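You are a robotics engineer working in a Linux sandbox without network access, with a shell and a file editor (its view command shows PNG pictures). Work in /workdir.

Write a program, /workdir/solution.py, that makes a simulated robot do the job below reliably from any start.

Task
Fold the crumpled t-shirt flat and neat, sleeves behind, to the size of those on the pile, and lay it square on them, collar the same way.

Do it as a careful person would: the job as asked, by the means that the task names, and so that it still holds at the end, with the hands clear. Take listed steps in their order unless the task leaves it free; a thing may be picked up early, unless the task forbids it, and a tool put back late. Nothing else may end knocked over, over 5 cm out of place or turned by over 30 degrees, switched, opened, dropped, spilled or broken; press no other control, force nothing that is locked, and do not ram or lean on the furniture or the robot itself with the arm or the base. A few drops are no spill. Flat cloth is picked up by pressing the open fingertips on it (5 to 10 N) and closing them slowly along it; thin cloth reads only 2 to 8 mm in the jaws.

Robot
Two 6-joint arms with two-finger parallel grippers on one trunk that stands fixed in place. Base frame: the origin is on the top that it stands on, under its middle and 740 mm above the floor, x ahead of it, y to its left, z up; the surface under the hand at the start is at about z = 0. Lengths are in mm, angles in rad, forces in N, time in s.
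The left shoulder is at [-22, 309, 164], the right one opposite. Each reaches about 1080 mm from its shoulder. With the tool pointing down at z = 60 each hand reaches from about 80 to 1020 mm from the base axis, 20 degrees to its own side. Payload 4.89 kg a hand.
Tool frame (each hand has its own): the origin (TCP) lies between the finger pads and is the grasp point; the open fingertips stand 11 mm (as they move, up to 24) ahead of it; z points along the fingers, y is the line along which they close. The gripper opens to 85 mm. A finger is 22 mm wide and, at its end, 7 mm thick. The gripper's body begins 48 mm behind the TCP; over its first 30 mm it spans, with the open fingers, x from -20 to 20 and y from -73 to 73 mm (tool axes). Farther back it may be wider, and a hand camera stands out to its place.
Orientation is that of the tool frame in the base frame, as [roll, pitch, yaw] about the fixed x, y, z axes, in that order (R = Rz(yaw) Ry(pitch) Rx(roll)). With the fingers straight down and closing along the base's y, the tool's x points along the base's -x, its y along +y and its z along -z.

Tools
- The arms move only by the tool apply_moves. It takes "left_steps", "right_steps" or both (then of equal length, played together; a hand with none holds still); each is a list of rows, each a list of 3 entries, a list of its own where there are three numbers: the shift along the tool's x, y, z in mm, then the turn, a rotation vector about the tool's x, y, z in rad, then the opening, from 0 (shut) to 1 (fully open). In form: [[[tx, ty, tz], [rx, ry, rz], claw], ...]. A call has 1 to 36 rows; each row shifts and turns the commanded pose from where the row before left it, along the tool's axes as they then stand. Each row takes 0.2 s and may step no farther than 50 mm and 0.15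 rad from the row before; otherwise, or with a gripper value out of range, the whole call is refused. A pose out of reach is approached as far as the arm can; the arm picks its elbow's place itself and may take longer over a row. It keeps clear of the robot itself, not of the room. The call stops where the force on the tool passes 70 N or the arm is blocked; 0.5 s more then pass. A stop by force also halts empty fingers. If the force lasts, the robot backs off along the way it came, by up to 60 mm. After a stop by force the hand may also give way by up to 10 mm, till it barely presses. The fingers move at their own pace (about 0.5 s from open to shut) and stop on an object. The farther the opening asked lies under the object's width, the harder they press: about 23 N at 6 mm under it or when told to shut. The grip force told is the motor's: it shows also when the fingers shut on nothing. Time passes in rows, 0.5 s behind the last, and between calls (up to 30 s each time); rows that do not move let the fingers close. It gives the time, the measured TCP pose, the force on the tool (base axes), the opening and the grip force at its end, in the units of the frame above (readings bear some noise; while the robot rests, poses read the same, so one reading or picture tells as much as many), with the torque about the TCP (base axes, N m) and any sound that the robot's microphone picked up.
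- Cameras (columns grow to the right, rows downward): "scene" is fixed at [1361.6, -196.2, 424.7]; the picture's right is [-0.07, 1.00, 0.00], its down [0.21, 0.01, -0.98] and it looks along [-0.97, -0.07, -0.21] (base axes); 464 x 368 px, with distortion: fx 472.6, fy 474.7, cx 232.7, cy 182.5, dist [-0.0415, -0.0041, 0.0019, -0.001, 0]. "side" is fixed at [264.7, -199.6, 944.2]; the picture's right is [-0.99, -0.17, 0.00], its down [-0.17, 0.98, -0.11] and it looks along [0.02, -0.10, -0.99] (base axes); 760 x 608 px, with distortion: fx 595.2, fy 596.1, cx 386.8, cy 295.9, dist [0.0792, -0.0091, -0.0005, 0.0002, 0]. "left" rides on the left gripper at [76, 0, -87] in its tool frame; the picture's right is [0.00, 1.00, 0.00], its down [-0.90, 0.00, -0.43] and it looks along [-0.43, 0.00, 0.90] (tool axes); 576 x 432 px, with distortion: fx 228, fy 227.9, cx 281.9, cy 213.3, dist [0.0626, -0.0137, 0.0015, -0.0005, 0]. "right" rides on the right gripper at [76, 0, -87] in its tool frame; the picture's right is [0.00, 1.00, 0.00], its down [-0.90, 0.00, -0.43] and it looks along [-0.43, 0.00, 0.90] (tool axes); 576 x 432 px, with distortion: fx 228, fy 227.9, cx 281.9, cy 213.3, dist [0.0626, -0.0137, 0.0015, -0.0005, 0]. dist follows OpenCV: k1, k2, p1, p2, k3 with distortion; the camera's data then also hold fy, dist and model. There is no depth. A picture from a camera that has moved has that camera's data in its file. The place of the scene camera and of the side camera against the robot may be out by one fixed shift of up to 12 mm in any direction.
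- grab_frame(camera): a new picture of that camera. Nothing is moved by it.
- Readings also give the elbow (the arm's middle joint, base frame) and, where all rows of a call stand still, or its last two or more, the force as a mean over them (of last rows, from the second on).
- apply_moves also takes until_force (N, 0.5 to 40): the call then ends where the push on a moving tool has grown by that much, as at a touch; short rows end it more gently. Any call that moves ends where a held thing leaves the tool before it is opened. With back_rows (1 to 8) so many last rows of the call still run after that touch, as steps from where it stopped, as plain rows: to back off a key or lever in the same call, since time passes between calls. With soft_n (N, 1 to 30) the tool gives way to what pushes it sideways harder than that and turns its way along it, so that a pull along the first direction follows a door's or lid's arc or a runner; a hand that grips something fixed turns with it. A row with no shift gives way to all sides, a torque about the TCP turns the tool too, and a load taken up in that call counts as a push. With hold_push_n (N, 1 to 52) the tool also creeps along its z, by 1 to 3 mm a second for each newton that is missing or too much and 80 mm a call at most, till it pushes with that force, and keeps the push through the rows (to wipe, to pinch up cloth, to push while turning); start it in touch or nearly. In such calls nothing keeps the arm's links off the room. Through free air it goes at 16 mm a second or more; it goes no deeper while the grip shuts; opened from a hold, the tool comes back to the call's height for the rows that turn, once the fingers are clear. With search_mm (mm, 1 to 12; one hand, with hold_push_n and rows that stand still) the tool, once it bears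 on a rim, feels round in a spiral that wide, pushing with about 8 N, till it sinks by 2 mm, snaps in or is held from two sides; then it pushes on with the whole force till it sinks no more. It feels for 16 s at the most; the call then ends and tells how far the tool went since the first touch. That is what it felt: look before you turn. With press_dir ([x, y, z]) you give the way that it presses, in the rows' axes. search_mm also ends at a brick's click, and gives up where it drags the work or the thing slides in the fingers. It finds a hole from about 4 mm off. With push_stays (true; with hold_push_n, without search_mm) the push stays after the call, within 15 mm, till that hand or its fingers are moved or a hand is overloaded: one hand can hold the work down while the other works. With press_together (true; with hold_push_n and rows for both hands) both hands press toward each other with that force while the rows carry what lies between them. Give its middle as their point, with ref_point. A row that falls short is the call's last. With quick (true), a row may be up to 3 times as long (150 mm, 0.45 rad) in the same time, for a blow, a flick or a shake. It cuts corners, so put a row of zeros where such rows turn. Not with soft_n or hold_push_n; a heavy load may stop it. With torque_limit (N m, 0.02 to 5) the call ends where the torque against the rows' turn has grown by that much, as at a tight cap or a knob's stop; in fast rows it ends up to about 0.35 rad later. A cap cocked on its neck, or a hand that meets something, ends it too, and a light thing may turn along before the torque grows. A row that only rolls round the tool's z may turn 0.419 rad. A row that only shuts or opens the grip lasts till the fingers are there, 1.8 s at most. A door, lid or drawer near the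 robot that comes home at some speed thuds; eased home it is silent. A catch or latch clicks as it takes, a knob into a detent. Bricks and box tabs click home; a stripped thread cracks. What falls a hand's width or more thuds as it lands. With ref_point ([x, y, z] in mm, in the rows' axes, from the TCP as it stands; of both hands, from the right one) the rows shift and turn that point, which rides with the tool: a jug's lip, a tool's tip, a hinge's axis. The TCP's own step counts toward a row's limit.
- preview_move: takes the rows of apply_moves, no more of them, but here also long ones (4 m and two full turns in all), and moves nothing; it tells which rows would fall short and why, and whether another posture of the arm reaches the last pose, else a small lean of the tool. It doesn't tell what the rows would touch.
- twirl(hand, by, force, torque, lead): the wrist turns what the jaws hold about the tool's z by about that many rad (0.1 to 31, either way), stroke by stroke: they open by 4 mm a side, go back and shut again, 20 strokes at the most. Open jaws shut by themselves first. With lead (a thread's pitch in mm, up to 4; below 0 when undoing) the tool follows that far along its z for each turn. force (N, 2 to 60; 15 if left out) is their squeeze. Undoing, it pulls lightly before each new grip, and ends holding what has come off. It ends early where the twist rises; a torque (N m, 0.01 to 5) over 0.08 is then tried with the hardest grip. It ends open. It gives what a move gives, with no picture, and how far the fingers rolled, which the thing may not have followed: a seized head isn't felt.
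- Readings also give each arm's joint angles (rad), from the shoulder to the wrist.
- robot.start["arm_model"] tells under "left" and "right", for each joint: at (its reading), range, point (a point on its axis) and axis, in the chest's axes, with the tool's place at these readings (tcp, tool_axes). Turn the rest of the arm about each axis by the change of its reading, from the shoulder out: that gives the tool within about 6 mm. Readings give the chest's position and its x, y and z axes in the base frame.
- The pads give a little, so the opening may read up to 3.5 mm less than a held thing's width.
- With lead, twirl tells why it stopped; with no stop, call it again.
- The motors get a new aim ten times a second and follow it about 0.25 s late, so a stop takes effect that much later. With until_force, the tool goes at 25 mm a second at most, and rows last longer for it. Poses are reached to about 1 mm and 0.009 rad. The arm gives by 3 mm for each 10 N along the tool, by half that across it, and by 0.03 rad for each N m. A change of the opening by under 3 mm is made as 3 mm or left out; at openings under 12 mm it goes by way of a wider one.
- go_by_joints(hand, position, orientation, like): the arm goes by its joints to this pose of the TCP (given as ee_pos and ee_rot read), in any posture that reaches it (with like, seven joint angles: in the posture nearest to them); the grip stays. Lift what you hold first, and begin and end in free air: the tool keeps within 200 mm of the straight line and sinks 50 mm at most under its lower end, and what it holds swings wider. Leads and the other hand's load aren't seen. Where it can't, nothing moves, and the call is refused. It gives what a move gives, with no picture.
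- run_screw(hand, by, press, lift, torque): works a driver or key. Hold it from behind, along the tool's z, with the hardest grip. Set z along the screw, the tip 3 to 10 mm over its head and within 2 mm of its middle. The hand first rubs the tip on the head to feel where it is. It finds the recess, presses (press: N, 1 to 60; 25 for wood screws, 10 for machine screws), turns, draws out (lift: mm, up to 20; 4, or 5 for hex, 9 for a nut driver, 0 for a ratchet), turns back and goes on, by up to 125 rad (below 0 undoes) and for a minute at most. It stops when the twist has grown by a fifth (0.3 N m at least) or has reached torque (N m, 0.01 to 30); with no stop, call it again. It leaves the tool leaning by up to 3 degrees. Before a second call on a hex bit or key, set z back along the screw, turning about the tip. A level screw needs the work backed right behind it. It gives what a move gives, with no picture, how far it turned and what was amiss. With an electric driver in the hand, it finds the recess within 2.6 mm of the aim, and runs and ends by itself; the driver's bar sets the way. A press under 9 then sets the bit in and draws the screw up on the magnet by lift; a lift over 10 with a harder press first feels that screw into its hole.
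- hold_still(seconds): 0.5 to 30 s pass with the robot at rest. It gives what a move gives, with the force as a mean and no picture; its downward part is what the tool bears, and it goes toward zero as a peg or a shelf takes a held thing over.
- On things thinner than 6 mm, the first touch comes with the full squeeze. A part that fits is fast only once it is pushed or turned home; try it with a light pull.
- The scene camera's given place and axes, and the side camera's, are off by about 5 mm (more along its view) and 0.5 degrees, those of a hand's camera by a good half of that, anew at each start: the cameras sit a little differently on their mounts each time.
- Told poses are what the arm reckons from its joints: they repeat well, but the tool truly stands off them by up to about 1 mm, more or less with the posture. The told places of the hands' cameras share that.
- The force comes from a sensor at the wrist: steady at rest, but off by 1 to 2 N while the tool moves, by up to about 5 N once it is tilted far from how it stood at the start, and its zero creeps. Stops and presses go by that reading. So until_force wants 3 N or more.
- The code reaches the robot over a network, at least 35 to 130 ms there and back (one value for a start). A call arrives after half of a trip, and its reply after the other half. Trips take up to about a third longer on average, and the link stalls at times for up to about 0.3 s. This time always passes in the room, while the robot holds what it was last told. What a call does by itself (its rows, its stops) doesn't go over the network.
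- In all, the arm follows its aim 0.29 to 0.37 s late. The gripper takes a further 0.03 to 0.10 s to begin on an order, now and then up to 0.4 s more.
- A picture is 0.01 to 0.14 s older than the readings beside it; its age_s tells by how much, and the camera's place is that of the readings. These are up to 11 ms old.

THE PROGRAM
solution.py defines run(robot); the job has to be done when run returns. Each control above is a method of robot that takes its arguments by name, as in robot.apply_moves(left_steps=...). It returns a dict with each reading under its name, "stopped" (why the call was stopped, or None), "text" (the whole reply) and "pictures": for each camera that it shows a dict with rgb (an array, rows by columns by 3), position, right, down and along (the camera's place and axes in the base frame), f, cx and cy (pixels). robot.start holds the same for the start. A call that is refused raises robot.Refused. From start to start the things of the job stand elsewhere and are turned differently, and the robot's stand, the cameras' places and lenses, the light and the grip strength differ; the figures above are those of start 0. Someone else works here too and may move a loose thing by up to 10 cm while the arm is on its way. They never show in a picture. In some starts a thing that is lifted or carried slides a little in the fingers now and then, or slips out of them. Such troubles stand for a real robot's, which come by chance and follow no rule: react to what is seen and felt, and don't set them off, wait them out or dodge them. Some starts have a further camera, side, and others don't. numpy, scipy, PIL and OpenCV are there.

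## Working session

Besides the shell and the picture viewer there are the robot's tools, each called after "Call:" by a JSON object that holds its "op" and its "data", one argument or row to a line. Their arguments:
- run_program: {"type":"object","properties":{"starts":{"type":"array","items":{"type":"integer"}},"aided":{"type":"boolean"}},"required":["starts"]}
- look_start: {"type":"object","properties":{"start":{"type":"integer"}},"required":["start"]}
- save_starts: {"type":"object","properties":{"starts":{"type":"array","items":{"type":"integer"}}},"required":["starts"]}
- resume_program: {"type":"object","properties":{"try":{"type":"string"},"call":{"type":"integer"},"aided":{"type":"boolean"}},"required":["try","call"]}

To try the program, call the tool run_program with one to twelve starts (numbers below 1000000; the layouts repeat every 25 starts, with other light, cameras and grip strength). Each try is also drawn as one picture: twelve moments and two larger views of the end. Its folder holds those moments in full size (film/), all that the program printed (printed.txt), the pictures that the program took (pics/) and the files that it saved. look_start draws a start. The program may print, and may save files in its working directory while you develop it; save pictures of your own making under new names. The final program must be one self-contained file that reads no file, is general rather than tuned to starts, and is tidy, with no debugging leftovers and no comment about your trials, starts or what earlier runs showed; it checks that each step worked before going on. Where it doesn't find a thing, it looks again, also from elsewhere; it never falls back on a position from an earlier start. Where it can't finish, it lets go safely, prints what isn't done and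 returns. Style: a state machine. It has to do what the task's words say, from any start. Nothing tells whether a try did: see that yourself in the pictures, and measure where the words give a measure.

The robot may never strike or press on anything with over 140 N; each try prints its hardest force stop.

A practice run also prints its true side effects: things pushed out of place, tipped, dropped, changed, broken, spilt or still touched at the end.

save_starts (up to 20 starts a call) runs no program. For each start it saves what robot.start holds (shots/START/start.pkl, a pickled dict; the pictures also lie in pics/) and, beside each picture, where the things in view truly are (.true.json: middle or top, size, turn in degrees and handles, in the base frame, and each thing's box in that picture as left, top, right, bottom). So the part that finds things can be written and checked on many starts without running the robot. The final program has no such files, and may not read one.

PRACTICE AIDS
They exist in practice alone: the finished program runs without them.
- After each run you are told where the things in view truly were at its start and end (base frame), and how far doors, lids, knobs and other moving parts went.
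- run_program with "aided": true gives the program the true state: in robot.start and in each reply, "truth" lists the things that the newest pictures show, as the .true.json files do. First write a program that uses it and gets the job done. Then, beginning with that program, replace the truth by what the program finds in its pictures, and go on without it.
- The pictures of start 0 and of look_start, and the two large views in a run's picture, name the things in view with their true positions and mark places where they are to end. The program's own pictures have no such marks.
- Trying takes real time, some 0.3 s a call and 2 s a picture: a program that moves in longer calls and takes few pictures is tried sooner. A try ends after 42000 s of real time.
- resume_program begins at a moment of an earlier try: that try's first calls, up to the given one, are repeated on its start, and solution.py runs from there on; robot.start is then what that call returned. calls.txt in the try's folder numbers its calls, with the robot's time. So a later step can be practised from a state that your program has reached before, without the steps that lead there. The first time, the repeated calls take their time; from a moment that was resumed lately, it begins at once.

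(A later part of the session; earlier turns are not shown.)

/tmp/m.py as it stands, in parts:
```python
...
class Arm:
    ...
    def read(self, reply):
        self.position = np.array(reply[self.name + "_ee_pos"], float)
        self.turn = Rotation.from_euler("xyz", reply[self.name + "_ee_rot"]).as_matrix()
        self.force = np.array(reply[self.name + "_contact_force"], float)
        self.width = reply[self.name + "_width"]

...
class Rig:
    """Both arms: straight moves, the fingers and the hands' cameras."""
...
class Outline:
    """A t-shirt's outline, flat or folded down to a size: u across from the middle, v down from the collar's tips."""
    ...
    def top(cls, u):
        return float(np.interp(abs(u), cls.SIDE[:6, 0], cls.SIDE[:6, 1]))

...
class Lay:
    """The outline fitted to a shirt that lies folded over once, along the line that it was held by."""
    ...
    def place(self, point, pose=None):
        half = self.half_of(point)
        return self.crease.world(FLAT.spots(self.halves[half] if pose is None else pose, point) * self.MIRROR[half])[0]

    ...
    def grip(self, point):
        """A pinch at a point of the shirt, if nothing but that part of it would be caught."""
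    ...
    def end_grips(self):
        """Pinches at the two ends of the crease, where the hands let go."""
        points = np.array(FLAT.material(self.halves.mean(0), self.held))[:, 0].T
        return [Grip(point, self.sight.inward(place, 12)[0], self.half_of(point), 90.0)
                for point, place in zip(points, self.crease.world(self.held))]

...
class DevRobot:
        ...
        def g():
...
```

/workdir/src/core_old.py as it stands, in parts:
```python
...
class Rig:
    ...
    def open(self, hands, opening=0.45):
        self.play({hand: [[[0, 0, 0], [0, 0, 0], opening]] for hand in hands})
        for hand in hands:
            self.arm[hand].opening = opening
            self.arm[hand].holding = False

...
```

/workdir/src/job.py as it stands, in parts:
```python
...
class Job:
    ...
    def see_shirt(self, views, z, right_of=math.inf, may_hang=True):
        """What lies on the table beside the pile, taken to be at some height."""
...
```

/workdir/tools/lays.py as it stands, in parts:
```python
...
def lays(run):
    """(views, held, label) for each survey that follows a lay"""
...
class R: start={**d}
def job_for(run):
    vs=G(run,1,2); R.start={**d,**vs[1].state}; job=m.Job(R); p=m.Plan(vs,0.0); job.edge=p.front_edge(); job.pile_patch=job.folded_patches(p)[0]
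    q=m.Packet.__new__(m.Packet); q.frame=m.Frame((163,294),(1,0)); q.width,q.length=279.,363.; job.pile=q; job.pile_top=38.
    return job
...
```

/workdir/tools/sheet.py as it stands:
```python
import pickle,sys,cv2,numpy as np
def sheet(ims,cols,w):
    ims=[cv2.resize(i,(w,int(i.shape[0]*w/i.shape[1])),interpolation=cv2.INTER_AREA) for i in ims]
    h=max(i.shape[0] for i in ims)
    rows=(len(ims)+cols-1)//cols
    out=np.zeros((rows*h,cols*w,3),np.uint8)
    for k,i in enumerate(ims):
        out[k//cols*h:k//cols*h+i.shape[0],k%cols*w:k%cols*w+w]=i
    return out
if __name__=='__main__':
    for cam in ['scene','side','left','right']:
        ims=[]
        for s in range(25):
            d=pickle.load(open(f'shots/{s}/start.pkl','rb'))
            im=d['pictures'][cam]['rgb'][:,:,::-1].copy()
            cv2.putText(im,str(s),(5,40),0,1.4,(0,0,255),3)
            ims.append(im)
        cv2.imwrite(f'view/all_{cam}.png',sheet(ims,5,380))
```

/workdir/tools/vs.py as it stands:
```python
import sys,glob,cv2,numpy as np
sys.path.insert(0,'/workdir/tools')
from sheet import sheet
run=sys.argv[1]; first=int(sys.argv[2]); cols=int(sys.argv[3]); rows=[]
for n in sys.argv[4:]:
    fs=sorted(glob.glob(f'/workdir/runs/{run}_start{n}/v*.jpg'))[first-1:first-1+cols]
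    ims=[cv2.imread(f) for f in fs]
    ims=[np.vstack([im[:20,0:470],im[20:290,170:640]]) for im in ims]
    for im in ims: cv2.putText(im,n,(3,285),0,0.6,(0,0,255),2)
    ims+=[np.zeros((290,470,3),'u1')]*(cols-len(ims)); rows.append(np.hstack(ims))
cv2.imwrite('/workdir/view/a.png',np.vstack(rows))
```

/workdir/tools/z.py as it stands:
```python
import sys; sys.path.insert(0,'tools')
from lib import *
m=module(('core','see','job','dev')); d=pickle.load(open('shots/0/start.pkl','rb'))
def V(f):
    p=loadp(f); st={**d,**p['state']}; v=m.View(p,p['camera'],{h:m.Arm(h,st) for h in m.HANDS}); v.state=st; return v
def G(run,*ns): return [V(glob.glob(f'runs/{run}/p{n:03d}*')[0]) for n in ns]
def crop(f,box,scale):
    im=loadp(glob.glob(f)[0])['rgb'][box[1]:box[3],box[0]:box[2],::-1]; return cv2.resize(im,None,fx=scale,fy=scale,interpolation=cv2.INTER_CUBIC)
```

```bash
cd /workdir; sed -n '/def side_poses/,/def choose_tip/p' src/job_V1.py; sed -n '/def spread/,/def /p' src/job_V1.py;  sed -n '/def lay_rope/,/def take_side/p' src/job_V1.py; sed -n '/def side_poses/,/def choose_tip/p' runs/016_start24/solution.py
```

```text
    def side_poses(self, top, hem):
        """The poses that pinch a shoulder and the hem across the shirt's length, if the arms can take them together."""
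        line = wrap(heading(top.place - hem.place) - QUARTER)
        if max(top.place[0], hem.place[0]) > self.edge - 22 or top.place[1] < -400 or dist(top.place, hem.place) < 300 or abs(line) > 1.6:
            return None
        poses = {hand: self.pinch_pose(hand, grip.place, np.clip(wrap(self.lay.downward(grip.half) + QUARTER), -1.5, 1.5) - QUARTER)
                 for hand, grip in zip(HANDS, (top, hem))}
        if any(np.linalg.norm(pose[4:]) > 0.65 or not self.rig[hand].can_roll(pose) for hand, pose in poses.items()):
            return None
        return poses if clearance(self.left.limbs(poses["left"]), self.right.limbs(poses["right"])) > 35 else None

    def side_grips(self):
        """The best pinches on one shoulder and on the hem's corner below it."""
        fold, corner, pairs = self.pile.width / 2 + 5, np.array([Outline.HALF, Outline.LENGTH]), []
        for side in (1, -1):
            tops = [(u, Outline.top(u) + 21) for u in (fold, fold - 30, 175, 205, 250, 300)]
            hems = [(u, Outline.LENGTH - 20) for u in (216, 200, 180, fold)] + [(216, v) for v in (600, 560, 520)]
            tops, hems = ([grip for grip in (self.lay.grip(np.array([side * u, v])) for u, v in points) if grip] for points in (tops, hems))
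            for grip in self.lay.end_grips():
                if dist(grip.point, corner * [side, 1]) < 75:
                    hems.append(grip)
                elif side * grip.point[0] > 100 and grip.point[1] < Outline.top(grip.point[0]) + 50:
                    tops.append(grip)
            for top in tops:
                for hem in hems:
                    inset = corner - np.abs(hem.point)
                    off = abs(abs(top.point[0]) - fold) + inset[1] + inset[0] * (0.3 if top.half == hem.half else 1.5)
                    pairs.append((top.cost + hem.cost + 0.6 * off, top, hem))
        for _, top, hem in sorted(pairs, key=lambda pair: pair[0]):
            if self.side_poses(top, hem):
                return top, hem
        return None

    def best_tip(self):
        """Where to draw the shirt out by: a corner of its hem if one shows, else what sticks out most."""
        sight, places = self.sight, []
        if self.lay and self.lay.misfit < 0.62:
            grips = [self.lay.grip(np.array([u, Outline.LENGTH - 12])) for u in (12 - Outline.HALF, Outline.HALF - 12)]
            places = [grip.place for grip in sorted(filter(None, grips), key=lambda grip: grip.cost)]
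        origin = self.lay.crease.origin if self.lay else sight.middle
        reach = self.lay.crease.local(sight.rim)[:, 1] if self.lay else np.linalg.norm(sight.rim - origin, axis=1)
        for place in places + list(sight.rim[np.argsort(-reach)][::12]):
            place, inward = sight.inward(place, 19 if self.lay else 26)
            pose = self.tip_pose("right", place, inward)
            if place[0] < self.edge - 15 and place[1] < 160 and np.linalg.norm(pose[4:]) < 0.45 and dist(place, (0, 0)) > 170:
                return pose
        raise GiveUp("the shirt lies out of reach")

    def tip_pose(self, hand, place, inward):
        pose = self.pinch_pose(hand, place, wrap(inward + 1.0, math.pi) - 1.0)
        return pose if self.rig[hand].can_roll(pose) else self.pinch_pose(hand, place, pose[3] + math.pi * -np.sign(pose[3]))

    def draw_out(self):
        """Hangs the shirt from the right hand and lays it down as a rope: its tail is the part farthest from the grip."""
        self.go({"left": self.ASIDE["left"], "right": [*self.tip[:2], 300]}, self.tip[3] / 2)
        if not self.pinch({"right": self.tip}, 2.0):
            self.let_go()
            return self.survey
        return self.lay_rope

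    def lay_rope(self):
        right = self.right
        rise = np.r_[(right.pose[:2] + [400, -80]) / 2, max(right.pose[2], 380)]
        self.rig.move({"left": [self.left.at(self.ASIDE["left"])],
                       "right": [right.at(rise), right.at([410, -70, 860], -QUARTER)]}, pace=80)
        self.rig.move({"right": [right.at([405, -130, 760]), right.at([400, -760, 130])]}, pace=60)
        return self.take_tail

    def take_tail(self):
        self.sight = sight = self.see_shirt(self.views({"left": self.LOOKOUT["left"]}), 10.0)
        if sight is None:
            self.let_go()
            return self.survey
        tail = sight.rim[np.argmax(np.linalg.norm(sight.rim - self.right.pose[:2], axis=1))]
        place, inward = sight.inward(tail, 17)
        place[0] = min(place[0], self.edge - 18)
        if place[1] < -390:
            self.let_go()
            self.tip = self.tip_pose("right", place, inward)
            return self.draw_out
        if not self.pinch({"left": self.tip_pose("left", place, inward)}, 2.0):
            self.let_go(["left"])
            self.go({"left": self.ASIDE["left"]})
            return self.lay_rope
        self.span = (min(dist(place, self.right.pose) + 70, 660), 800)
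        self.grips = None
        return self.spread

    def take_side(self):
        top, hem = self.grips
        if not self.pinch(self.side_poses(top, hem)):
            self.let_go()
            self.held = self.lay.crease.world(self.lay.held), self.lay.points
            return self.survey
        length, apart = dist(top.point, hem.point), dist(top.place, hem.place)
        self.span = (apart + 12, apart + 30) if abs(length - apart) < 25 else (length - 5, length + 58)
        sleeve_falls_on_top = (top.half == 0) == (top.point[0] > 0)
        untwisted = top.half == hem.half or abs(hem.point[0]) > Outline.HALF - 40
        self.flap_on_top = (sleeve_falls_on_top and untwisted and abs(abs(top.point[0]) - self.pile.width / 2) < 15
                            and hem.point[1] > Outline.LENGTH - 65)
        return self.spread

    def spread(self):
        """Hangs the shirt from both hands beyond the table's edge, and drags it back over the edge to lie flat."""
        span, most = self.span
        beyond = self.edge + 85
        middle = -300 if self.grips is None else -330
        rise = [np.r_[arm.pose[:2] + 0.25 * (np.array([beyond, middle + way * span / 2]) - arm.pose[:2]), 260]
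                for arm, way in ((self.left, 1), (self.right, -1))]
        self.rig.move({arm.name: [arm.at(place, 0.75 * arm.pose[3] - 0.25 * QUARTER),
                                  arm.at([beyond - 30, middle + way * span / 2, 570], -QUARTER, along=(1, 0))]
                       for arm, place, way in zip((self.left, self.right), rise, (1, -1))}, pace=75)
        if most > span:
            self.stretch(most)
        span = dist(self.left.pose, self.right.pose)
        points = self.grips and np.abs([grip.point for grip in self.grips])
        flap = points[1, 0] - self.pile.width / 2 if self.flap_on_top else 0.0
        line = Frame((self.NEAR_LINE, -420), direction(QUARTER + (self.SKEW if self.flap_on_top else 0)))
        top = min(max(span - 675, -85), self.pile_side() - 100) + 420
        hem = top + 5 - math.sqrt(span ** 2 - flap ** 2)
        ends = line.world([(top, 0), (hem, -flap)])
        self.carry(*[[[beyond, ends[0, 1] + 45 - back, 490], [beyond - 20, ends[0, 1] + 45 - back, 70], [*end, 37]]
                     for end, back in zip(ends, (0, span))], [70, 70, 52])
        inward = self.TAPER if flap > 30 else 0.0
        if inward:
            self.turn_over({"right": line.world([top + 8 - math.sqrt(span ** 2 - (flap + 2 * inward) ** 2), flap + 2 * inward])[0]})
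        if self.flap_on_top:
            points[1, 0] -= flap + inward
        self.let_go()
        self.held = line.world([(top, 0), (hem, inward)]), points
        return self.survey

    def turn_over(self, ends):
        """Carries held edges in an arc to these places, the fingers ending turned toward the new fold."""
        paths = {}
        for hand, end in ends.items():
            arm = self.rig[hand]
            back = arm.pose[:2] - end
            paths[hand] = [arm.at([*(end + back * (1 + math.cos(t)) / 2), 38 + 0.42 * np.linalg.norm(back) * math.sin(t)],
                                  prefer=unit(back) * 0.45 * t / math.pi) for t in np.linspace(0, math.pi, 6)[1:]]
        self.rig.move(paths, pace=35)

    def fold_far_side(self):
        """The shirt lies on its face with the near side folded in: turns the far side and its sleeve over."""
        lay, side, crease = self.lay, self.lay.far_side(), self.lay.crease
        for u in range(300, 230, -7):
            sleeve = lay.locate(np.array([side * u, Outline.top(u) + 26]))[0]
            if sleeve[0] < self.edge - 18:
                break
        for u in range(220, 175, -7):
            corner = lay.locate(np.array([side * u, Outline.LENGTH - 22]))[0]
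            if corner[0] < self.edge - 18:
                break
        places = dict(zip(HANDS, (sleeve, corner)))
        if not self.pinch({hand: self.pinch_pose(hand, place, heading(-crease.along)) for hand, place in places.items()}):
            self.let_go()
            self.held, self.flap_on_top = (crease.world(lay.held), lay.points), True
            return self.survey
        self.turn_over({arm.name: crease.world(crease.local(arm.pose[:2]) * [1, -1] + [apart, 2 * width + 22])[0] for arm, apart, width
                        in ((self.left, 6, self.pile.width), (self.right, -8, self.pile.width - 1.5 * self.TAPER))})
        self.let_go()
        return self.take_shoulders

    def take_shoulders(self):
        """Checks the long strip that the shirt now is, and pinches its two shoulders."""
        self.sight = self.see_shirt(self.views(self.LOOKOUT), 8.0)
        self.strip = strip = Packet(self.sight, collar=self.lay.crease.along)
        if not self.strip_is_neat():
            self.held = self.lay.crease.world(self.lay.held), self.lay.points
            return self.survey
        self.measure_pile()
        self.go(self.LOOKOUT)
        spots = [strip.shoulder(way, self.GRIP_IN) + [self.GRIP_DOWN, 0] for way in (1, -1)]
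        near, far = strip.frame.world(spots)
        self.shoulders = Frame((near + far) / 2, (near - far)[::-1] * [-1, 1])
        self.half_span, self.below_collar = dist(near, far) / 2, float(np.mean(spots, axis=0)[0])
        if not self.pinch(dict(zip(HANDS, self.pair(self.shoulders, 0, 30)))):
            self.let_go()
            return self.take_shoulders
        return self.stack

    def strip_is_neat(self):
        strip = self.strip
        return abs(strip.width - self.pile.width + self.TAPER) < 25 and strip.bulge < 25 and abs(strip.length - Outline.LENGTH) < 35

    def pile_side(self):
        return self.pile.frame.world([(a, self.pile.width / 2) for a in (0, self.pile.length)])[:, 1].min()

    def pair(self, frame, a, z, half_span):
        """Poses for both hands on a line across some axes, which point the way that the held cloth trails."""
        along = wrap(heading(frame.along) + QUARTER) - QUARTER
        return [arm.at([*frame.world([a, way * half_span])[0], z], along - way * QUARTER)
                for arm, way in ((self.left, 1), (self.right, -1))]

    def sweep(self, pairs, pace, **options):
        self.rig.move(dict(zip(HANDS, zip(*pairs))), pace=pace, **options)

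    def see_packet(self, middle, collar):
        self.sight = self.see_shirt(self.views({"left": [middle[0] + 20, middle[1] + 30, 530], "right": [450, middle[1] - 360, 330]})[:1], 12.0)
        self.packet = Packet(self.sight, collar)

    def pressing_poses(self, frame, z):
        """Open hands on the packet's middle line: the left one near the fold, the right one over the hem."""
        along = wrap(heading(frame.along) - 0.8) + 0.8
        return [arm.at([*frame.world([a, 0])[0], z], along + roll)
                for arm, a, roll in ((self.left, self.packet.length - 45, -math.pi), (self.right, 2 * self.packet.length - self.BOTH_HALVES + 35, 0))]

    BOTH_HALVES = 643.0

    def turn_packet(self):
        """Presses on the packet and slides it round on the table, till it lies beside the pile as the pile lies."""
        packet, half = self.packet, self.packet.length / 2
        middle, along = packet.frame.world([half, 0])[0], heading(packet.frame.along)
        goal = self.pile.frame.world([self.pile.length / 2, self.pile.width + 75])[0]
        turn = wrap(heading(self.pile.frame.along) - along)
        frames = [Frame(middle + (goal - middle) * t ** 3 - half * direction(along + turn * t), direction(along + turn * t))
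                  for t in np.linspace(0, 1, 16)]
        self.sweep([self.pressing_poses(frames[0], z) for z in (170, 50, 21)], [95, 60, 15], opening=1.0)
        self.sweep([self.pressing_poses(frame, 21) for frame in frames[:1] * 3 + frames], 45, hold_push_n=4.0)
        self.see_packet(goal, -self.pile.frame.along)
        return self.take_edge

    WIDE, EDGE_IN = 0.68, 42.0

    def edge_poses(self, frame, z, outward=0.0):
        along = heading(frame.along)
        return [arm.at([*frame.world(spot - [0, outward])[0], z], along + roll, along=frame.across)
                for arm, spot, roll in zip((self.left, self.right), self.edge_spots, (0, math.pi))]

    def take_edge(self):
        """Pinches all the layers of the packet's side that faces the pile: over the hem and at the fold."""
        packet = self.packet
        self.edge_spots = np.array([(a, packet.side(a, -1) + self.EDGE_IN) for a in (2 * packet.length - self.BOTH_HALVES + 32, packet.length - 35)])
        if not self.pinch(dict(zip(HANDS, self.edge_poses(packet.frame, 29))), 6.5, self.WIDE):
            self.let_go()
            return self.take_edge
        return self.stack

    def stack(self):
        """Lifts that side over the pile's edge, drags the packet on, and spreads the pinched cloth out again."""
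        packet, pile, top = self.packet, self.pile, self.pile_top
        end = Frame(pile.frame.world([(pile.length - packet.length) / 2, 0])[0], pile.frame.along)
        drawn = 85 * self.WIDE / 2 - 5
        self.sweep([self.edge_poses(packet.frame, top + 85, 5)], 20)
        self.hanging()
        self.sweep([self.edge_poses(end, top + 125, -230), self.edge_poses(end, top + 110, -drawn - 75),
                    self.edge_poses(end, top + 62, -drawn - 4), self.edge_poses(end, top + 40, -drawn)], [30, 30, 22, 11])
        self.hanging()
        for opening in np.linspace(0.25, self.WIDE, 3):
            self.sweep([self.edge_poses(end, top + 40 - 9 * opening, 85 * (opening - self.WIDE) / 2)] * 2, 30, opening=opening)
        self.hanging()
        return self.inspect

    def hanging(self):
        pass

    def inspect(self):
        middle = self.pile.frame.world([self.pile.length / 2, 0])[0]
        self.go({"left": [middle[0] + 20, middle[1] - 20, 530], "right": [470, -150, 330]})
        self.rig.picture("left")
        return None

    def recover(self):
        """After a slip or a stop: whatever is still held goes back on the table."""
< truncated lines 265-453 >
...ace, way in zip((self.left, self.right), rise, (1, -1))}, pace=75)
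        if most > span:
            self.stretch(most)
        span = dist(self.left.pose, self.right.pose)
        points = self.grips and np.abs([grip.point for grip in self.grips])
        flap = points[1, 0] - self.pile.width / 2 if self.flap_on_top else 0.0
        line = Frame((self.NEAR_LINE, -420), direction(QUARTER + (self.SKEW if self.flap_on_top else 0)))
        top = min(max(span - 675, -85), self.pile_side() - 100) + 420
        hem = top + 5 - math.sqrt(span ** 2 - flap ** 2)
        ends = line.world([(top, 0), (hem, -flap)])
        self.carry(*[[[beyond, ends[0, 1] + 45 - back, 490], [beyond - 20, ends[0, 1] + 45 - back, 70], [*end, 37]]
                     for end, back in zip(ends, (0, span))], [70, 70, 52])
        inward = self.TAPER if flap > 30 else 0.0
        if inward:
            self.turn_over({"right": line.world([top + 8 - math.sqrt(span ** 2 - (flap + 2 * inward) ** 2), flap + 2 * inward])[0]})
        if self.flap_on_top:
            points[1, 0] -= flap + inward
        self.let_go()
        self.held = line.world([(top, 0), (hem, inward)]), points
        return self.survey

    def turn_over(self, ends):
        """Carries held edges in an arc to these places, the fingers ending turned toward the new fold."""
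        paths = {}
        for hand, end in ends.items():
            arm = self.rig[hand]
            back = arm.pose[:2] - end
            paths[hand] = [arm.at([*(end + back * (1 + math.cos(t)) / 2), 38 + 0.42 * np.linalg.norm(back) * math.sin(t)],
                                  prefer=unit(back) * 0.45 * t / math.pi) for t in np.linspace(0, math.pi, 6)[1:]]
        self.rig.move(paths, pace=35)

    def fold_far_side(self):
        """The shirt lies on its face with the near side folded in: turns the far side and its sleeve over."""
        lay, side, crease = self.lay, self.lay.far_side(), self.lay.crease
        for u in range(300, 230, -7):
            sleeve = lay.locate(np.array([side * u, Outline.top(u) + 26]))[0]
            if sleeve[0] < self.edge - 18:
                break
        for u in range(220, 175, -7):
            corner = lay.locate(np.array([side * u, Outline.LENGTH - 22]))[0]
            if corner[0] < self.edge - 18:
                break
        places = dict(zip(HANDS, (sleeve, corner)))
        if not self.pinch({hand: self.pinch_pose(hand, place, heading(-crease.along)) for hand, place in places.items()}):
            self.let_go()
            self.held, self.flap_on_top = (crease.world(lay.held), lay.points), True
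            return self.survey
        self.turn_over({arm.name: crease.world(crease.local(arm.pose[:2]) * [1, -1] + [apart, 2 * width + 22])[0] for arm, apart, width
                        in ((self.left, 6, self.pile.width), (self.right, -8, self.pile.width - 1.5 * self.TAPER))})
        self.let_go()
        return self.take_shoulders

    def take_shoulders(self):
        """Checks the long strip that the shirt now is, and pinches its two shoulders."""
        self.sight = self.see_shirt(self.views(self.LOOKOUT), 8.0)
        self.strip = strip = Packet(self.sight, collar=self.lay.crease.along)
        if not self.strip_is_neat():
            self.held = self.lay.crease.world(self.lay.held), self.lay.points
            return self.survey
        self.measure_pile()
        self.go(self.LOOKOUT)
        spots = [strip.shoulder(way, self.GRIP_IN) + [self.GRIP_DOWN, 0] for way in (1, -1)]
        near, far = strip.frame.world(spots)
        self.shoulders = Frame((near + far) / 2, (near - far)[::-1] * [-1, 1])
        self.half_span, self.below_collar = dist(near, far) / 2, float(np.mean(spots, axis=0)[0])
        if not self.pinch(dict(zip(HANDS, self.pair(self.shoulders, 0, 30)))):
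            self.let_go()
            return self.take_shoulders
        return self.stack

    def strip_is_neat(self):
        strip = self.strip
        return abs(strip.width - self.pile.width + self.TAPER) < 25 and strip.bulge < 25 and abs(strip.length - Outline.LENGTH) < 35

    def pile_side(self):
        return self.pile.frame.world([(a, self.pile.width / 2) for a in (0, self.pile.length)])[:, 1].min()

    def pair(self, frame, a, z, lean=(0.0, 0.0)):
        """Poses for both hands on a line across some axes, which point the way that the held cloth trails."""
        along = wrap(heading(frame.along) + 2.0) - 2.0
        return [arm.at([*frame.world([a, way * self.half_span])[0], z], along + roll, prefer=prefer)
                for arm, way, roll, prefer in zip((self.left, self.right), (1, -1), (QUARTER, 3 * QUARTER), np.broadcast_to(lean, (2, 2)))]

    def over_pile(self, a, height, lean=(0.0, 0.0)):
        """The pair of poses so far from the pile's collar end and so high over its top."""
        return self.pair(Frame(self.pile.frame.origin, -self.pile.frame.along), -a, self.pile_top + height, lean)

    def sweep(self, pairs, pace):
        self.rig.move(dict(zip(HANDS, zip(*pairs))), pace=pace)

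    def stack(self):
        """Lifts the strip, drags its hem half onto the pile and lays the other half back over it, collar last."""
        length, start = self.pile.length, self.shoulders
        hang = Outline.LENGTH - self.below_collar + 35
        hem = 2 * length + self.LOOP - Outline.LENGTH
        first = self.pair(Frame(start.origin + [35, 10], start.along), 0, 150)
        self.half_span += 4
        upright = [(-0.3, 0.35), (0.0, 0.0)]
        self.sweep([first, self.pair(Frame(start.origin + [90, 20], start.along + [-0.15, 0]), 0, 380),
                    self.pair(Frame((370, self.pile_side() - 80), start.along - self.pile.frame.along), 0, self.pile_top + hang + 25),
                    self.over_pile(hem - 25, hang + 25, upright), self.over_pile(hem - 20, hang - 5, upright),
                    self.over_pile(hem + 70, hang - 50, upright), self.over_pile(hem + 225, hang - 125),
                    self.over_pile(hem + self.TRAIL, self.DRAG_HEIGHT)], [45, 70, 60, 40, 25, 30, 35, 30])
        self.hanging()
        radius = length - self.below_collar - 6
        arc = [(t, radius * (1 - 0.08 * math.sin(2 * t))) for t in np.linspace(0, QUARTER, 7)]
        self.sweep([self.over_pile(length - r * math.sin(t), 38 + r * math.cos(t), (0, 0.2 * t / QUARTER)) for t, r in arc], 35)
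        self.let_go()
        return self.inspect

    def hanging(self):
        pass

    def inspect(self):
        middle = self.pile.frame.world([self.pile.length / 2, 0])[0]
        self.go({"left": [middle[0] + 20, middle[1] - 20, 530], "right": [470, -150, 330]})
        self.rig.picture("left")
        return None

    def recover(self):
        """After a slip or a stop: whatever is still held goes back on the table."""
        self.held, self.flap_on_top = None, False
        holders = [arm for arm in (self.left, self.right) if arm.holding]
        if len(holders) == 2:
            self.let_go(["left"])
        elif len(holders) == 0:
            self.let_go()
            return self.survey
        else:
            self.let_go([hand for hand in HANDS if not self.rig[hand].holding])
        if self.right.holding:
            self.go({"left": self.ASIDE["left"]})
            return self.lay_rope
        self.go({"right": self.ASIDE["right"]})
        left = self.left
        self.rig.move({"left": [left.at([*left.pose[:2], max(left.pose[2], 420)]), left.at([400, -20, 780]), left.at([380, -330, 130])]}, pace=60)
        self.let_go()
        return self.survey

import pickle, time
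class Enough(Exception): pass
class DevRobot:
    def __init__(s,robot):
        s.limit=1e9; s.r=robot; s.start=dict(robot.start); s.start.setdefault('chest position',[0,0,164]); s.start.setdefault('arm_model',{h:{'point':[[60,y,0]]} for h,y in zip(HANDS,(420,-420))}); s.Refused=robot.Refused; s.t0=time.time(); s.f=open('log.txt','w'); s.n=0; s.last=dict(robot.start); s.tag=''; s.calls=0
    def log(s,*a): print(*a,file=s.f,flush=True)
    def shirt(s):
        t=[t for t in (s.last.get('truth') or []) if 'neck' in t]
        return t[0] if t else None
    def apply_moves(s,**kw):
        if s.last.get('time',0)>s.limit: raise Enough()
        rep=s.r.apply_moves(**kw); s.calls+=1
        s.last.update({k:v for k,v in rep.items() if k!='truth'})
        n=max(len(v) for k,v in kw.items() if k.endswith('steps'))
        f=lambda v:'['+' '.join('%.0f'%x for x in v)+']'
        g=lambda v:'['+' '.join('%.1f'%x for x in v)+']'
        s.log(f"#{s.calls} [{time.time()-s.t0:5.0f}] t={rep['time']} {s.tag} n={n} {'push' if 'hold_push_n' in kw else ''}",*[f"{h[0].upper()}{f(rep[h+'_ee_pos'])} w{rep[h+'_width']} F{g(rep[h+'_contact_force'])}" for h in HANDS], 'STOP '+rep['stopped'][:90] if rep['stopped'] else '')
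        known=('time','left_','right_','chest','left joints','right joints','stops so far','stopped in','hardest press')
        extra=[l for l in rep['text'].split('\n') if l and not l.startswith(known)]
        if extra: s.log('     text:',' | '.join(extra)[:500])
        return rep
    def grab_frame(s,camera):
        rep=s.r.grab_frame(camera=camera); s.calls+=1
        if rep.get('truth'): s.last['truth']=rep['truth']
        s.n+=1
        p=dict(rep['pictures'][camera]); p['state']={k:v for k,v in s.last.items() if k not in('pictures','text')}; p['camera']=camera
        p['png']=cv2.imencode('.png',np.asarray(p.pop('rgb')))[1]
        pickle.dump(p,open(f'p{s.n:03d}_{s.tag}_{camera}.pkl','wb'))
        t=s.shirt()
        s.log(f"#{s.calls} pic {s.n} {camera} {s.tag}",([[round(x) for x in c] for c in t['own_corners']+[t['neck']]],t['lies_open']) if t and rep.get('truth') else '')
        return rep
    def __getattr__(s,name):
        def call(**kw):
            s.calls+=1
            return getattr(s.r,name)(**kw)
        return call

def dev_top(plan,marks=(),label='',box=(0,620,-900,480),scale=1.0):
    im=np.clip(plan.colour*[215,208,190],0,255).astype('u1')
    i0,i1=[int((x-plan.LOW[0])/2) for x in box[:2]]; j0,j1=[int((y-plan.LOW[1])/2) for y in box[2:]]
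    im=im[i0:i1,j0:j1][::-1,::-1,::-1].copy()
    def px(p): return (int(((box[3]-p[1])/2-0.5)*scale),int(((box[1]-p[0])/2-0.5)*scale))
    for x in range(-300,1000,100):
        for y in range(-1100,800,100): cv2.circle(im,px((x,y)),1,(0,0,255),-1)
    for m in marks:
        if isinstance(m[0],str):
            cv2.circle(im,px(m[1]),3,m[2],1); cv2.putText(im,m[0],(px(m[1])[0]+4,px(m[1])[1]-3),0,0.4,m[2],1)
        else: cv2.polylines(im,[np.array([px(q) for q in m[0]])],True,m[1],1)
    cv2.putText(im,label,(4,14),0,0.45,(255,0,255),1)
    return im

STATES=('find_pile','survey','draw_out','lay_rope','take_tail','take_side','spread','fold_far_side','take_shoulders','fold_across','take_fold','stack','inspect','recover','tuck_in','restack','adjust')
def instrument(job,r,limit=1e9):
    count=[0]
    def wrapped(name,f):
        def g():
            r.tag=name
            if r.last.get('time',0)>limit and name in('draw_out','take_side'): raise Enough()
            r.log('--',name,'at call',r.calls); sight=job.sight
            nxt=f()
            if name in('survey','take_shoulders','take_tail','inspect','fold_across','take_fold') and job.sight is not None and job.sight is not sight:
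                count[0]+=1; mk=[]; lab=f"{count[0]} t={r.last.get('time')} {name}>{getattr(nxt,'tag',None)}"
                t=r.shirt()
                if t: mk+=[(n,c,(0,255,255)) for n,c in zip(['HR','HL','SL','SR','N'],t['own_corners']+[t['neck']])]
                lay=job.lay
                if name=='survey' and lay:
                    O=FLAT.corners; O=np.concatenate([np.linspace(a,b,20) for a,b in zip(O,np.roll(O,-1,0))])
                    mk.append(([lay.place(p) for p in O],(0,255,0)))
                    lab+=f' mis {lay.misfit:.2f} lw {lay.lies_lengthwise()} up {lay.face_up()} cr {lay.crease_at(50):.0f} {lay.crease_at(640):.0f}'
                    r.log('   halves',lay.halves.round(2).tolist())
                if getattr(nxt,'tag','')=='take_side': mk+=[(f'{q.point[0]:.0f},{q.point[1]:.0f}',q.place,(255,255,255)) for q in job.grips]
                if getattr(nxt,'tag','')=='draw_out': mk.append(('tip',job.tip,(255,255,255)))
                if name=='fold_across': mk.append(('hem',job.hem.origin,(255,255,255))); lab+=f' hem {job.hem.origin.round()} {math.degrees(heading(job.hem.along)):.1f}'
                if name in('take_shoulders','take_fold'):
                    s=job.strip if name=='take_shoulders' else job.packet; lab+=f' w {s.width:.0f} l {s.length:.0f} bulge {s.bulge:.0f} mis {s.misfit:.1f}'
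                    mk.append((s.frame.world(Outline(s.width,s.length).corners[:,::-1]),(0,255,0)))
                if job.pile: mk.append((job.pile.frame.world(Outline(job.pile.width,job.pile.length).corners[:,::-1]),(0,128,255)))
                r.log('  ',lab); cv2.imwrite(f'v{count[0]:02d}.jpg',dev_top(job.sight.plan,mk,lab))
            if name in('find_pile','take_shoulders') and job.pile:
                p=job.pile; r.log('   pile',p.frame.world([p.length/2,0]).round(),round(math.degrees(heading(p.frame.along)),1),round(p.width),round(p.length),'top',job.pile_top,'edge',job.edge)
            return nxt
        g.tag=name
        return g
    for name in STATES:
        if hasattr(job,name): setattr(job,name,wrapped(name,getattr(job,name)))
LAY={(309,-197):0,(304,-154):1,(289,-202):2,(281,-151):3,(270,-202):4,(284,-181):5,(298,-200):6,(241,-172):7,(286,-156):8,(326,-277):9,(274,-186):10,(296,-235):11,(338,-174):12,(284,-185):13,(244,-181):14,(261,-191):15,(275,-183):16,(286,-202):17,(322,-139):18,(305,-229):19,(340,-270):20,(293,-207):21,(346,-225):22,(314,-205):23,(260,-186):24}
def layout(r):
    c=r.shirt()['centre']; return LAY[min(LAY,key=lambda k:dist(k,c))]

def dev_setup(job,y=292):
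    job.edge=550.; job.pile_top=38.
    p=Packet.__new__(Packet); p.frame=Frame((163,y),(1,0)); p.width,p.length=279.,363.; job.pile=p
    plan=Plan([]); job.pile_patch=cv2.fillPoly(np.zeros(plan.seen.shape,np.uint8),[plan.pixels(p.frame.world(Outline(310,410).corners[:,::-1]-[20,0]))],1)

def run(robot):
    r=DevRobot(robot); r.log(time.ctime()); r.limit=215
    job=Job(r); k=layout(r)
    job.TAPER=(14.,24.,6.)[k%3]; r.log('layout',k,'taper',job.TAPER)
    def hanging():
        for c in ('right','scene'): r.grab_frame(camera=c)
    job.hanging=hanging
    def inspect():
        x,y=job.pile.frame.world([job.pile.length/2,0])[0]
        job.go({"left": [x+20,y-20,530], "right": [420,-120,250]})
        r.hold_still(seconds=1.5)
        for c in ('left','right','scene'): r.grab_frame(camera=c)
        t=r.shirt(); r.log('FINAL',t)
    job.inspect=inspect
    job.strip_is_neat=lambda: job.strip.width<340
    instrument(job,r,limit=140)
    try: job.run()
    except (Enough,GiveUp) as e: r.log('END',repr(e))
    except Exception:
        import traceback; r.log(traceback.format_exc()); print('crash')
    r.log(time.ctime())
```

```bash
cd /workdir; cat > tools/t17.py <<'E'
exec(open('tools/lays.py').read())
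import sys
def state_at(run,pics,ends,points=None):
    job=job_for(run); vs=G(run,*pics); R.start={**d,**vs[1].state}
    rig=m.Rig(R); job.rig=rig; job.left,job.right=rig['left'],rig['right']
    job.sight=job.see_shirt(vs,4.0); job.lay=m.Lay(job.sight,ends,points); return job
if __name__=='__main__':
  for n in sys.argv[2:]:
    run=f'{sys.argv[1]}_start{n}'; pics,ends,lab=lays(run)[0]; job=state_at(run,pics,ends); lay=job.lay
    print(n,lab,round(lay.misfit,2))
    for side in (1,-1):
        tops=[(u,m.Outline.top(u)+21) for u in (143,121,103,175,205,250,300)]
        hems=[(u,639) for u in (216,200,180,143,113)]+[(216,v) for v in (600,560,520)]
        for nm,pts in (('top',tops),('hem',hems)):
            print('  ',side,nm,[(int(u),int(v),g.place.round().astype(int).tolist(),g.half,round(g.cost)) for u,v in pts for g in [lay.grip(np.array([side*u,v]))] if g])
    print('   ends',[(g.point.round().tolist(),g.place.round().tolist()) for g in lay.end_grips()])
E
python3 tools/t17.py 019 25 26 27 28 29 | cut -c1-330; python3 tools/vs.py 016 2 3 13 14 15 16
```

```text
25 3 t=60.5 survey>draw_out mis 0.34 lw False up None 0.33
   1 top [(143, 61, [328, -691], 0, 0), (121, 51, [346, -674], 0, 0), (103, 43, [359, -660], 0, 0), (175, 75, [312, -707], 0, 0), (205, 88, [292, -726], 0, 0)]
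   1 hem [(216, 639, [495, -458], 1, 0), (200, 639, [485, -445], 1, 0), (180, 639, [473, -429], 1, 11)]
   -1 top [(205, 88, [439, -349], 0, 29), (250, 121, [422, -293], 0, 1), (300, 158, [402, -235], 0, 0)]
   -1 hem [(180, 639, [246, -149], 1, 20)]
   ends [([-301.0, 516.0], [146.0, -168.0]), ([305.0, 166.0], [182.0, -798.0])]
26 3 t=58.8 survey>draw_out mis 0.35 lw False up None 0.34
   1 top [(143, 61, [326, -632], 0, 0), (121, 51, [344, -617], 0, 0), (103, 43, [359, -605], 0, 0), (175, 75, [299, -655], 0, 0), (205, 88, [274, -677], 0, 0)]
   1 hem []
   -1 top [(205, 88, [473, -312], 0, 11), (250, 121, [466, -258], 0, 0), (300, 158, [457, -192], 0, 0)]
   -1 hem []
   ends [([-221.0, 503.0], [170.0, -108.0]), ([347.0, 139.0], [166.0, -742.0])]
27 3 t=62.2 survey>draw_out mis 0.24 lw False up None 0.24
   1 top [(143, 61, [301, -629], 0, 0), (121, 51, [323, -618], 0, 0), (103, 43, [339, -609], 0, 0), (175, 75, [273, -644], 0, 0), (205, 88, [241, -660], 0, 0), (250, 121, [196, -673], 0, 4)]
   1 hem []
   -1 top [(143, 61, [472, -405], 0, 0), (121, 51, [467, -426], 0, 14), (103, 43, [462, -445], 0, 9), (175, 75, [482, -372], 0, 0), (205, 88, [490, -343], 0, 0), (250, 121, [493, -293], 0, 0), (300, 158, [495, -232], 0, 0)]
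   -1 hem []
   ends [([-201.0, 546.0], [168.0, -102.0]), ([372.0, 140.0], [138.0, -706.0])]
28 3 t=61.3 survey>draw_out mis 0.35 lw False up None 0.35
   1 top [(143, 61, [313, -626], 0, 0), (121, 51, [332, -612], 0, 0), (103, 43, [347, -600], 0, 0), (175, 75, [287, -647], 0, 0), (205, 88, [265, -665], 0, 0), (250, 121, [218, -688], 0, 30)]
   1 hem []
   -1 top [(205, 88, [471, -297], 0, 5), (250, 121, [463, -240], 0, 0), (300, 158, [449, -182], 0, 0)]
   -1 hem []
   ends [([-220.0, 492.0], [168.0, -110.0]), ([352.0, 145.0], [164.0, -746.0])]
29 3 t=61.3 survey>draw_out mis 0.30 lw False up None 0.3
   1 top [(143, 61, [330, -678], 0, 0), (121, 51, [345, -660], 0, 0), (103, 43, [358, -645], 0, 0), (175, 75, [306, -704], 0, 0), (205, 88, [284, -728], 0, 2)]
   1 hem [(216, 639, [500, -442], 1, 0), (200, 639, [491, -430], 1, 0), (180, 639, [479, -412], 1, 8)]
   -1 top [(250, 121, [425, -281], 0, 13), (300, 158, [406, -223], 0, 0)]
   -1 hem [(200, 639, [263, -131], 1, 13), (180, 639, [274, -145], 1, 13), (216, 600, [221, -142], 1, 13), (216, 560, [190, -165], 1, 17)]
   ends [([-287.0, 505.0], [124.0, -192.0]), ([325.0, 149.0], [186.0, -806.0])]
```

View /workdir/view/a.png

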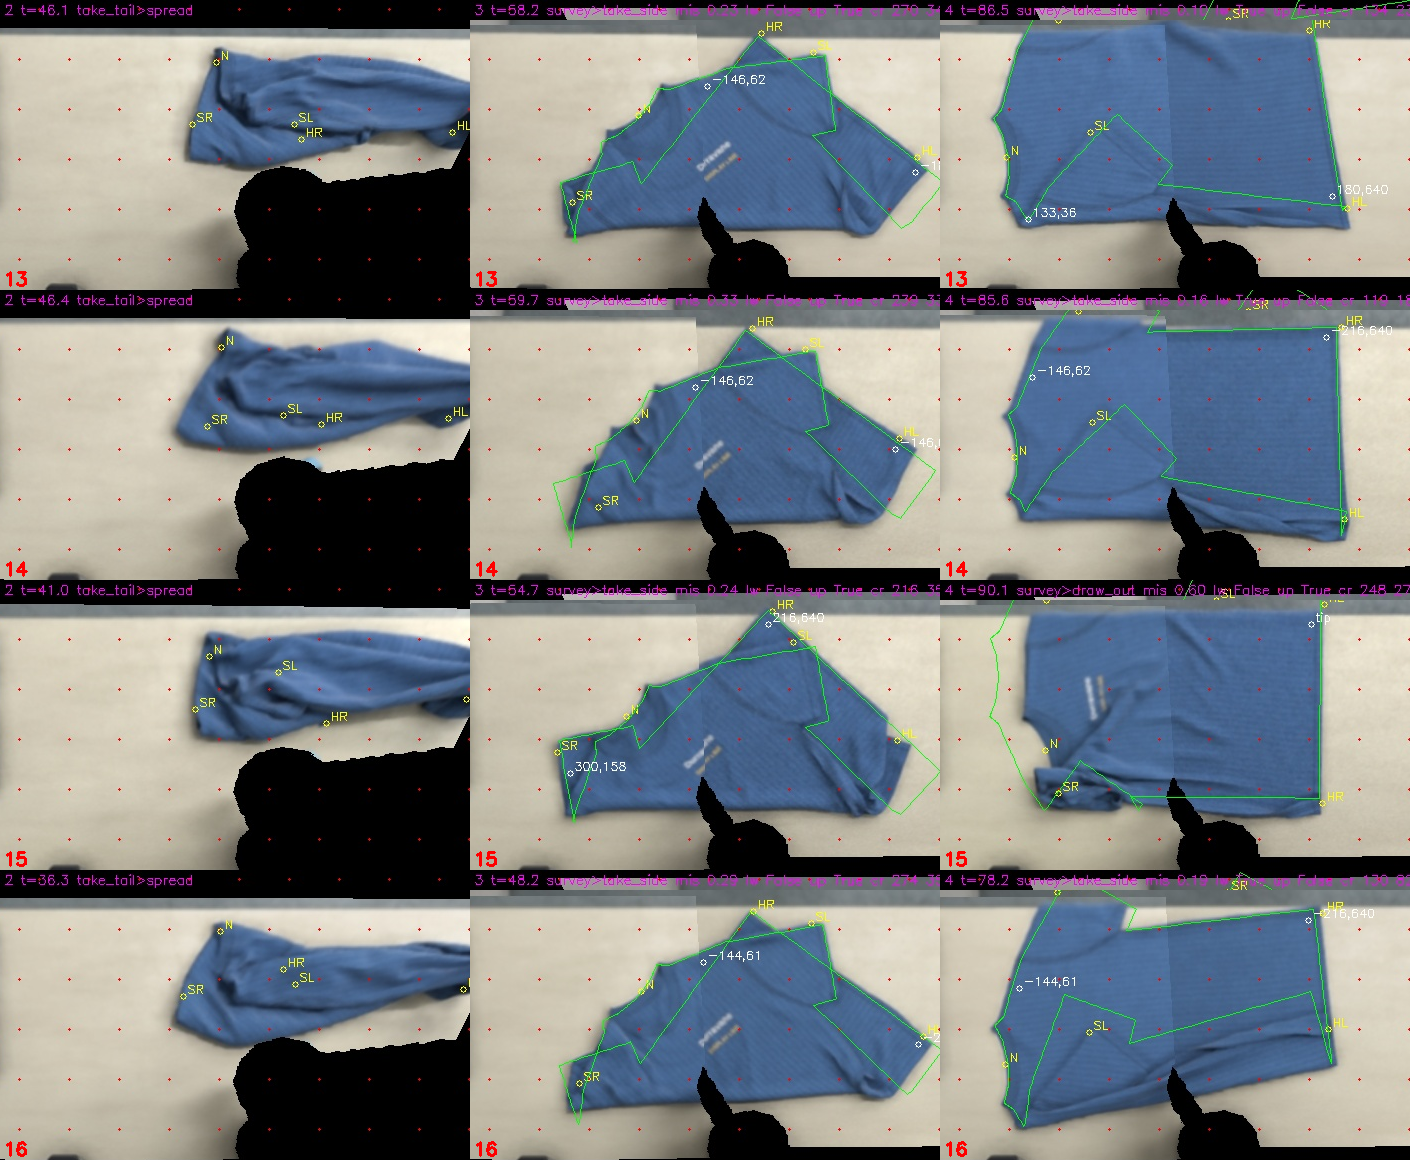

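```bash
cd /workdir; cat > tools/vv.py <<'E'
import sys,glob,cv2,numpy as np
# usage: vv.py RUN COLS start:view ...
run=sys.argv[1]; cols=int(sys.argv[2]); ims=[]
for a in sys.argv[3:]:
    n,v=a.split(':'); im=cv2.imread(f'/workdir/runs/{run}_start{n}/v{int(v):02d}.jpg')
    im=np.vstack([im[:20,0:470],im[20:290,200:670]]); cv2.putText(im,n,(3,285),0,0.6,(0,0,255),2); ims.append(im)
ims+=[np.zeros((290,470,3),'u1')]*(-len(ims)%cols)
cv2.imwrite('/workdir/view/a.png',np.vstack([np.hstack(ims[i:i+cols]) for i in range(0,len(ims),cols)]))
E
python3 tools/vv.py 019 3 29:5 29:6 29:7 28:5 28:6 30:5 30:6 36:3 36:4 26:5 37:5 25:7
```

```text
(no output)
```

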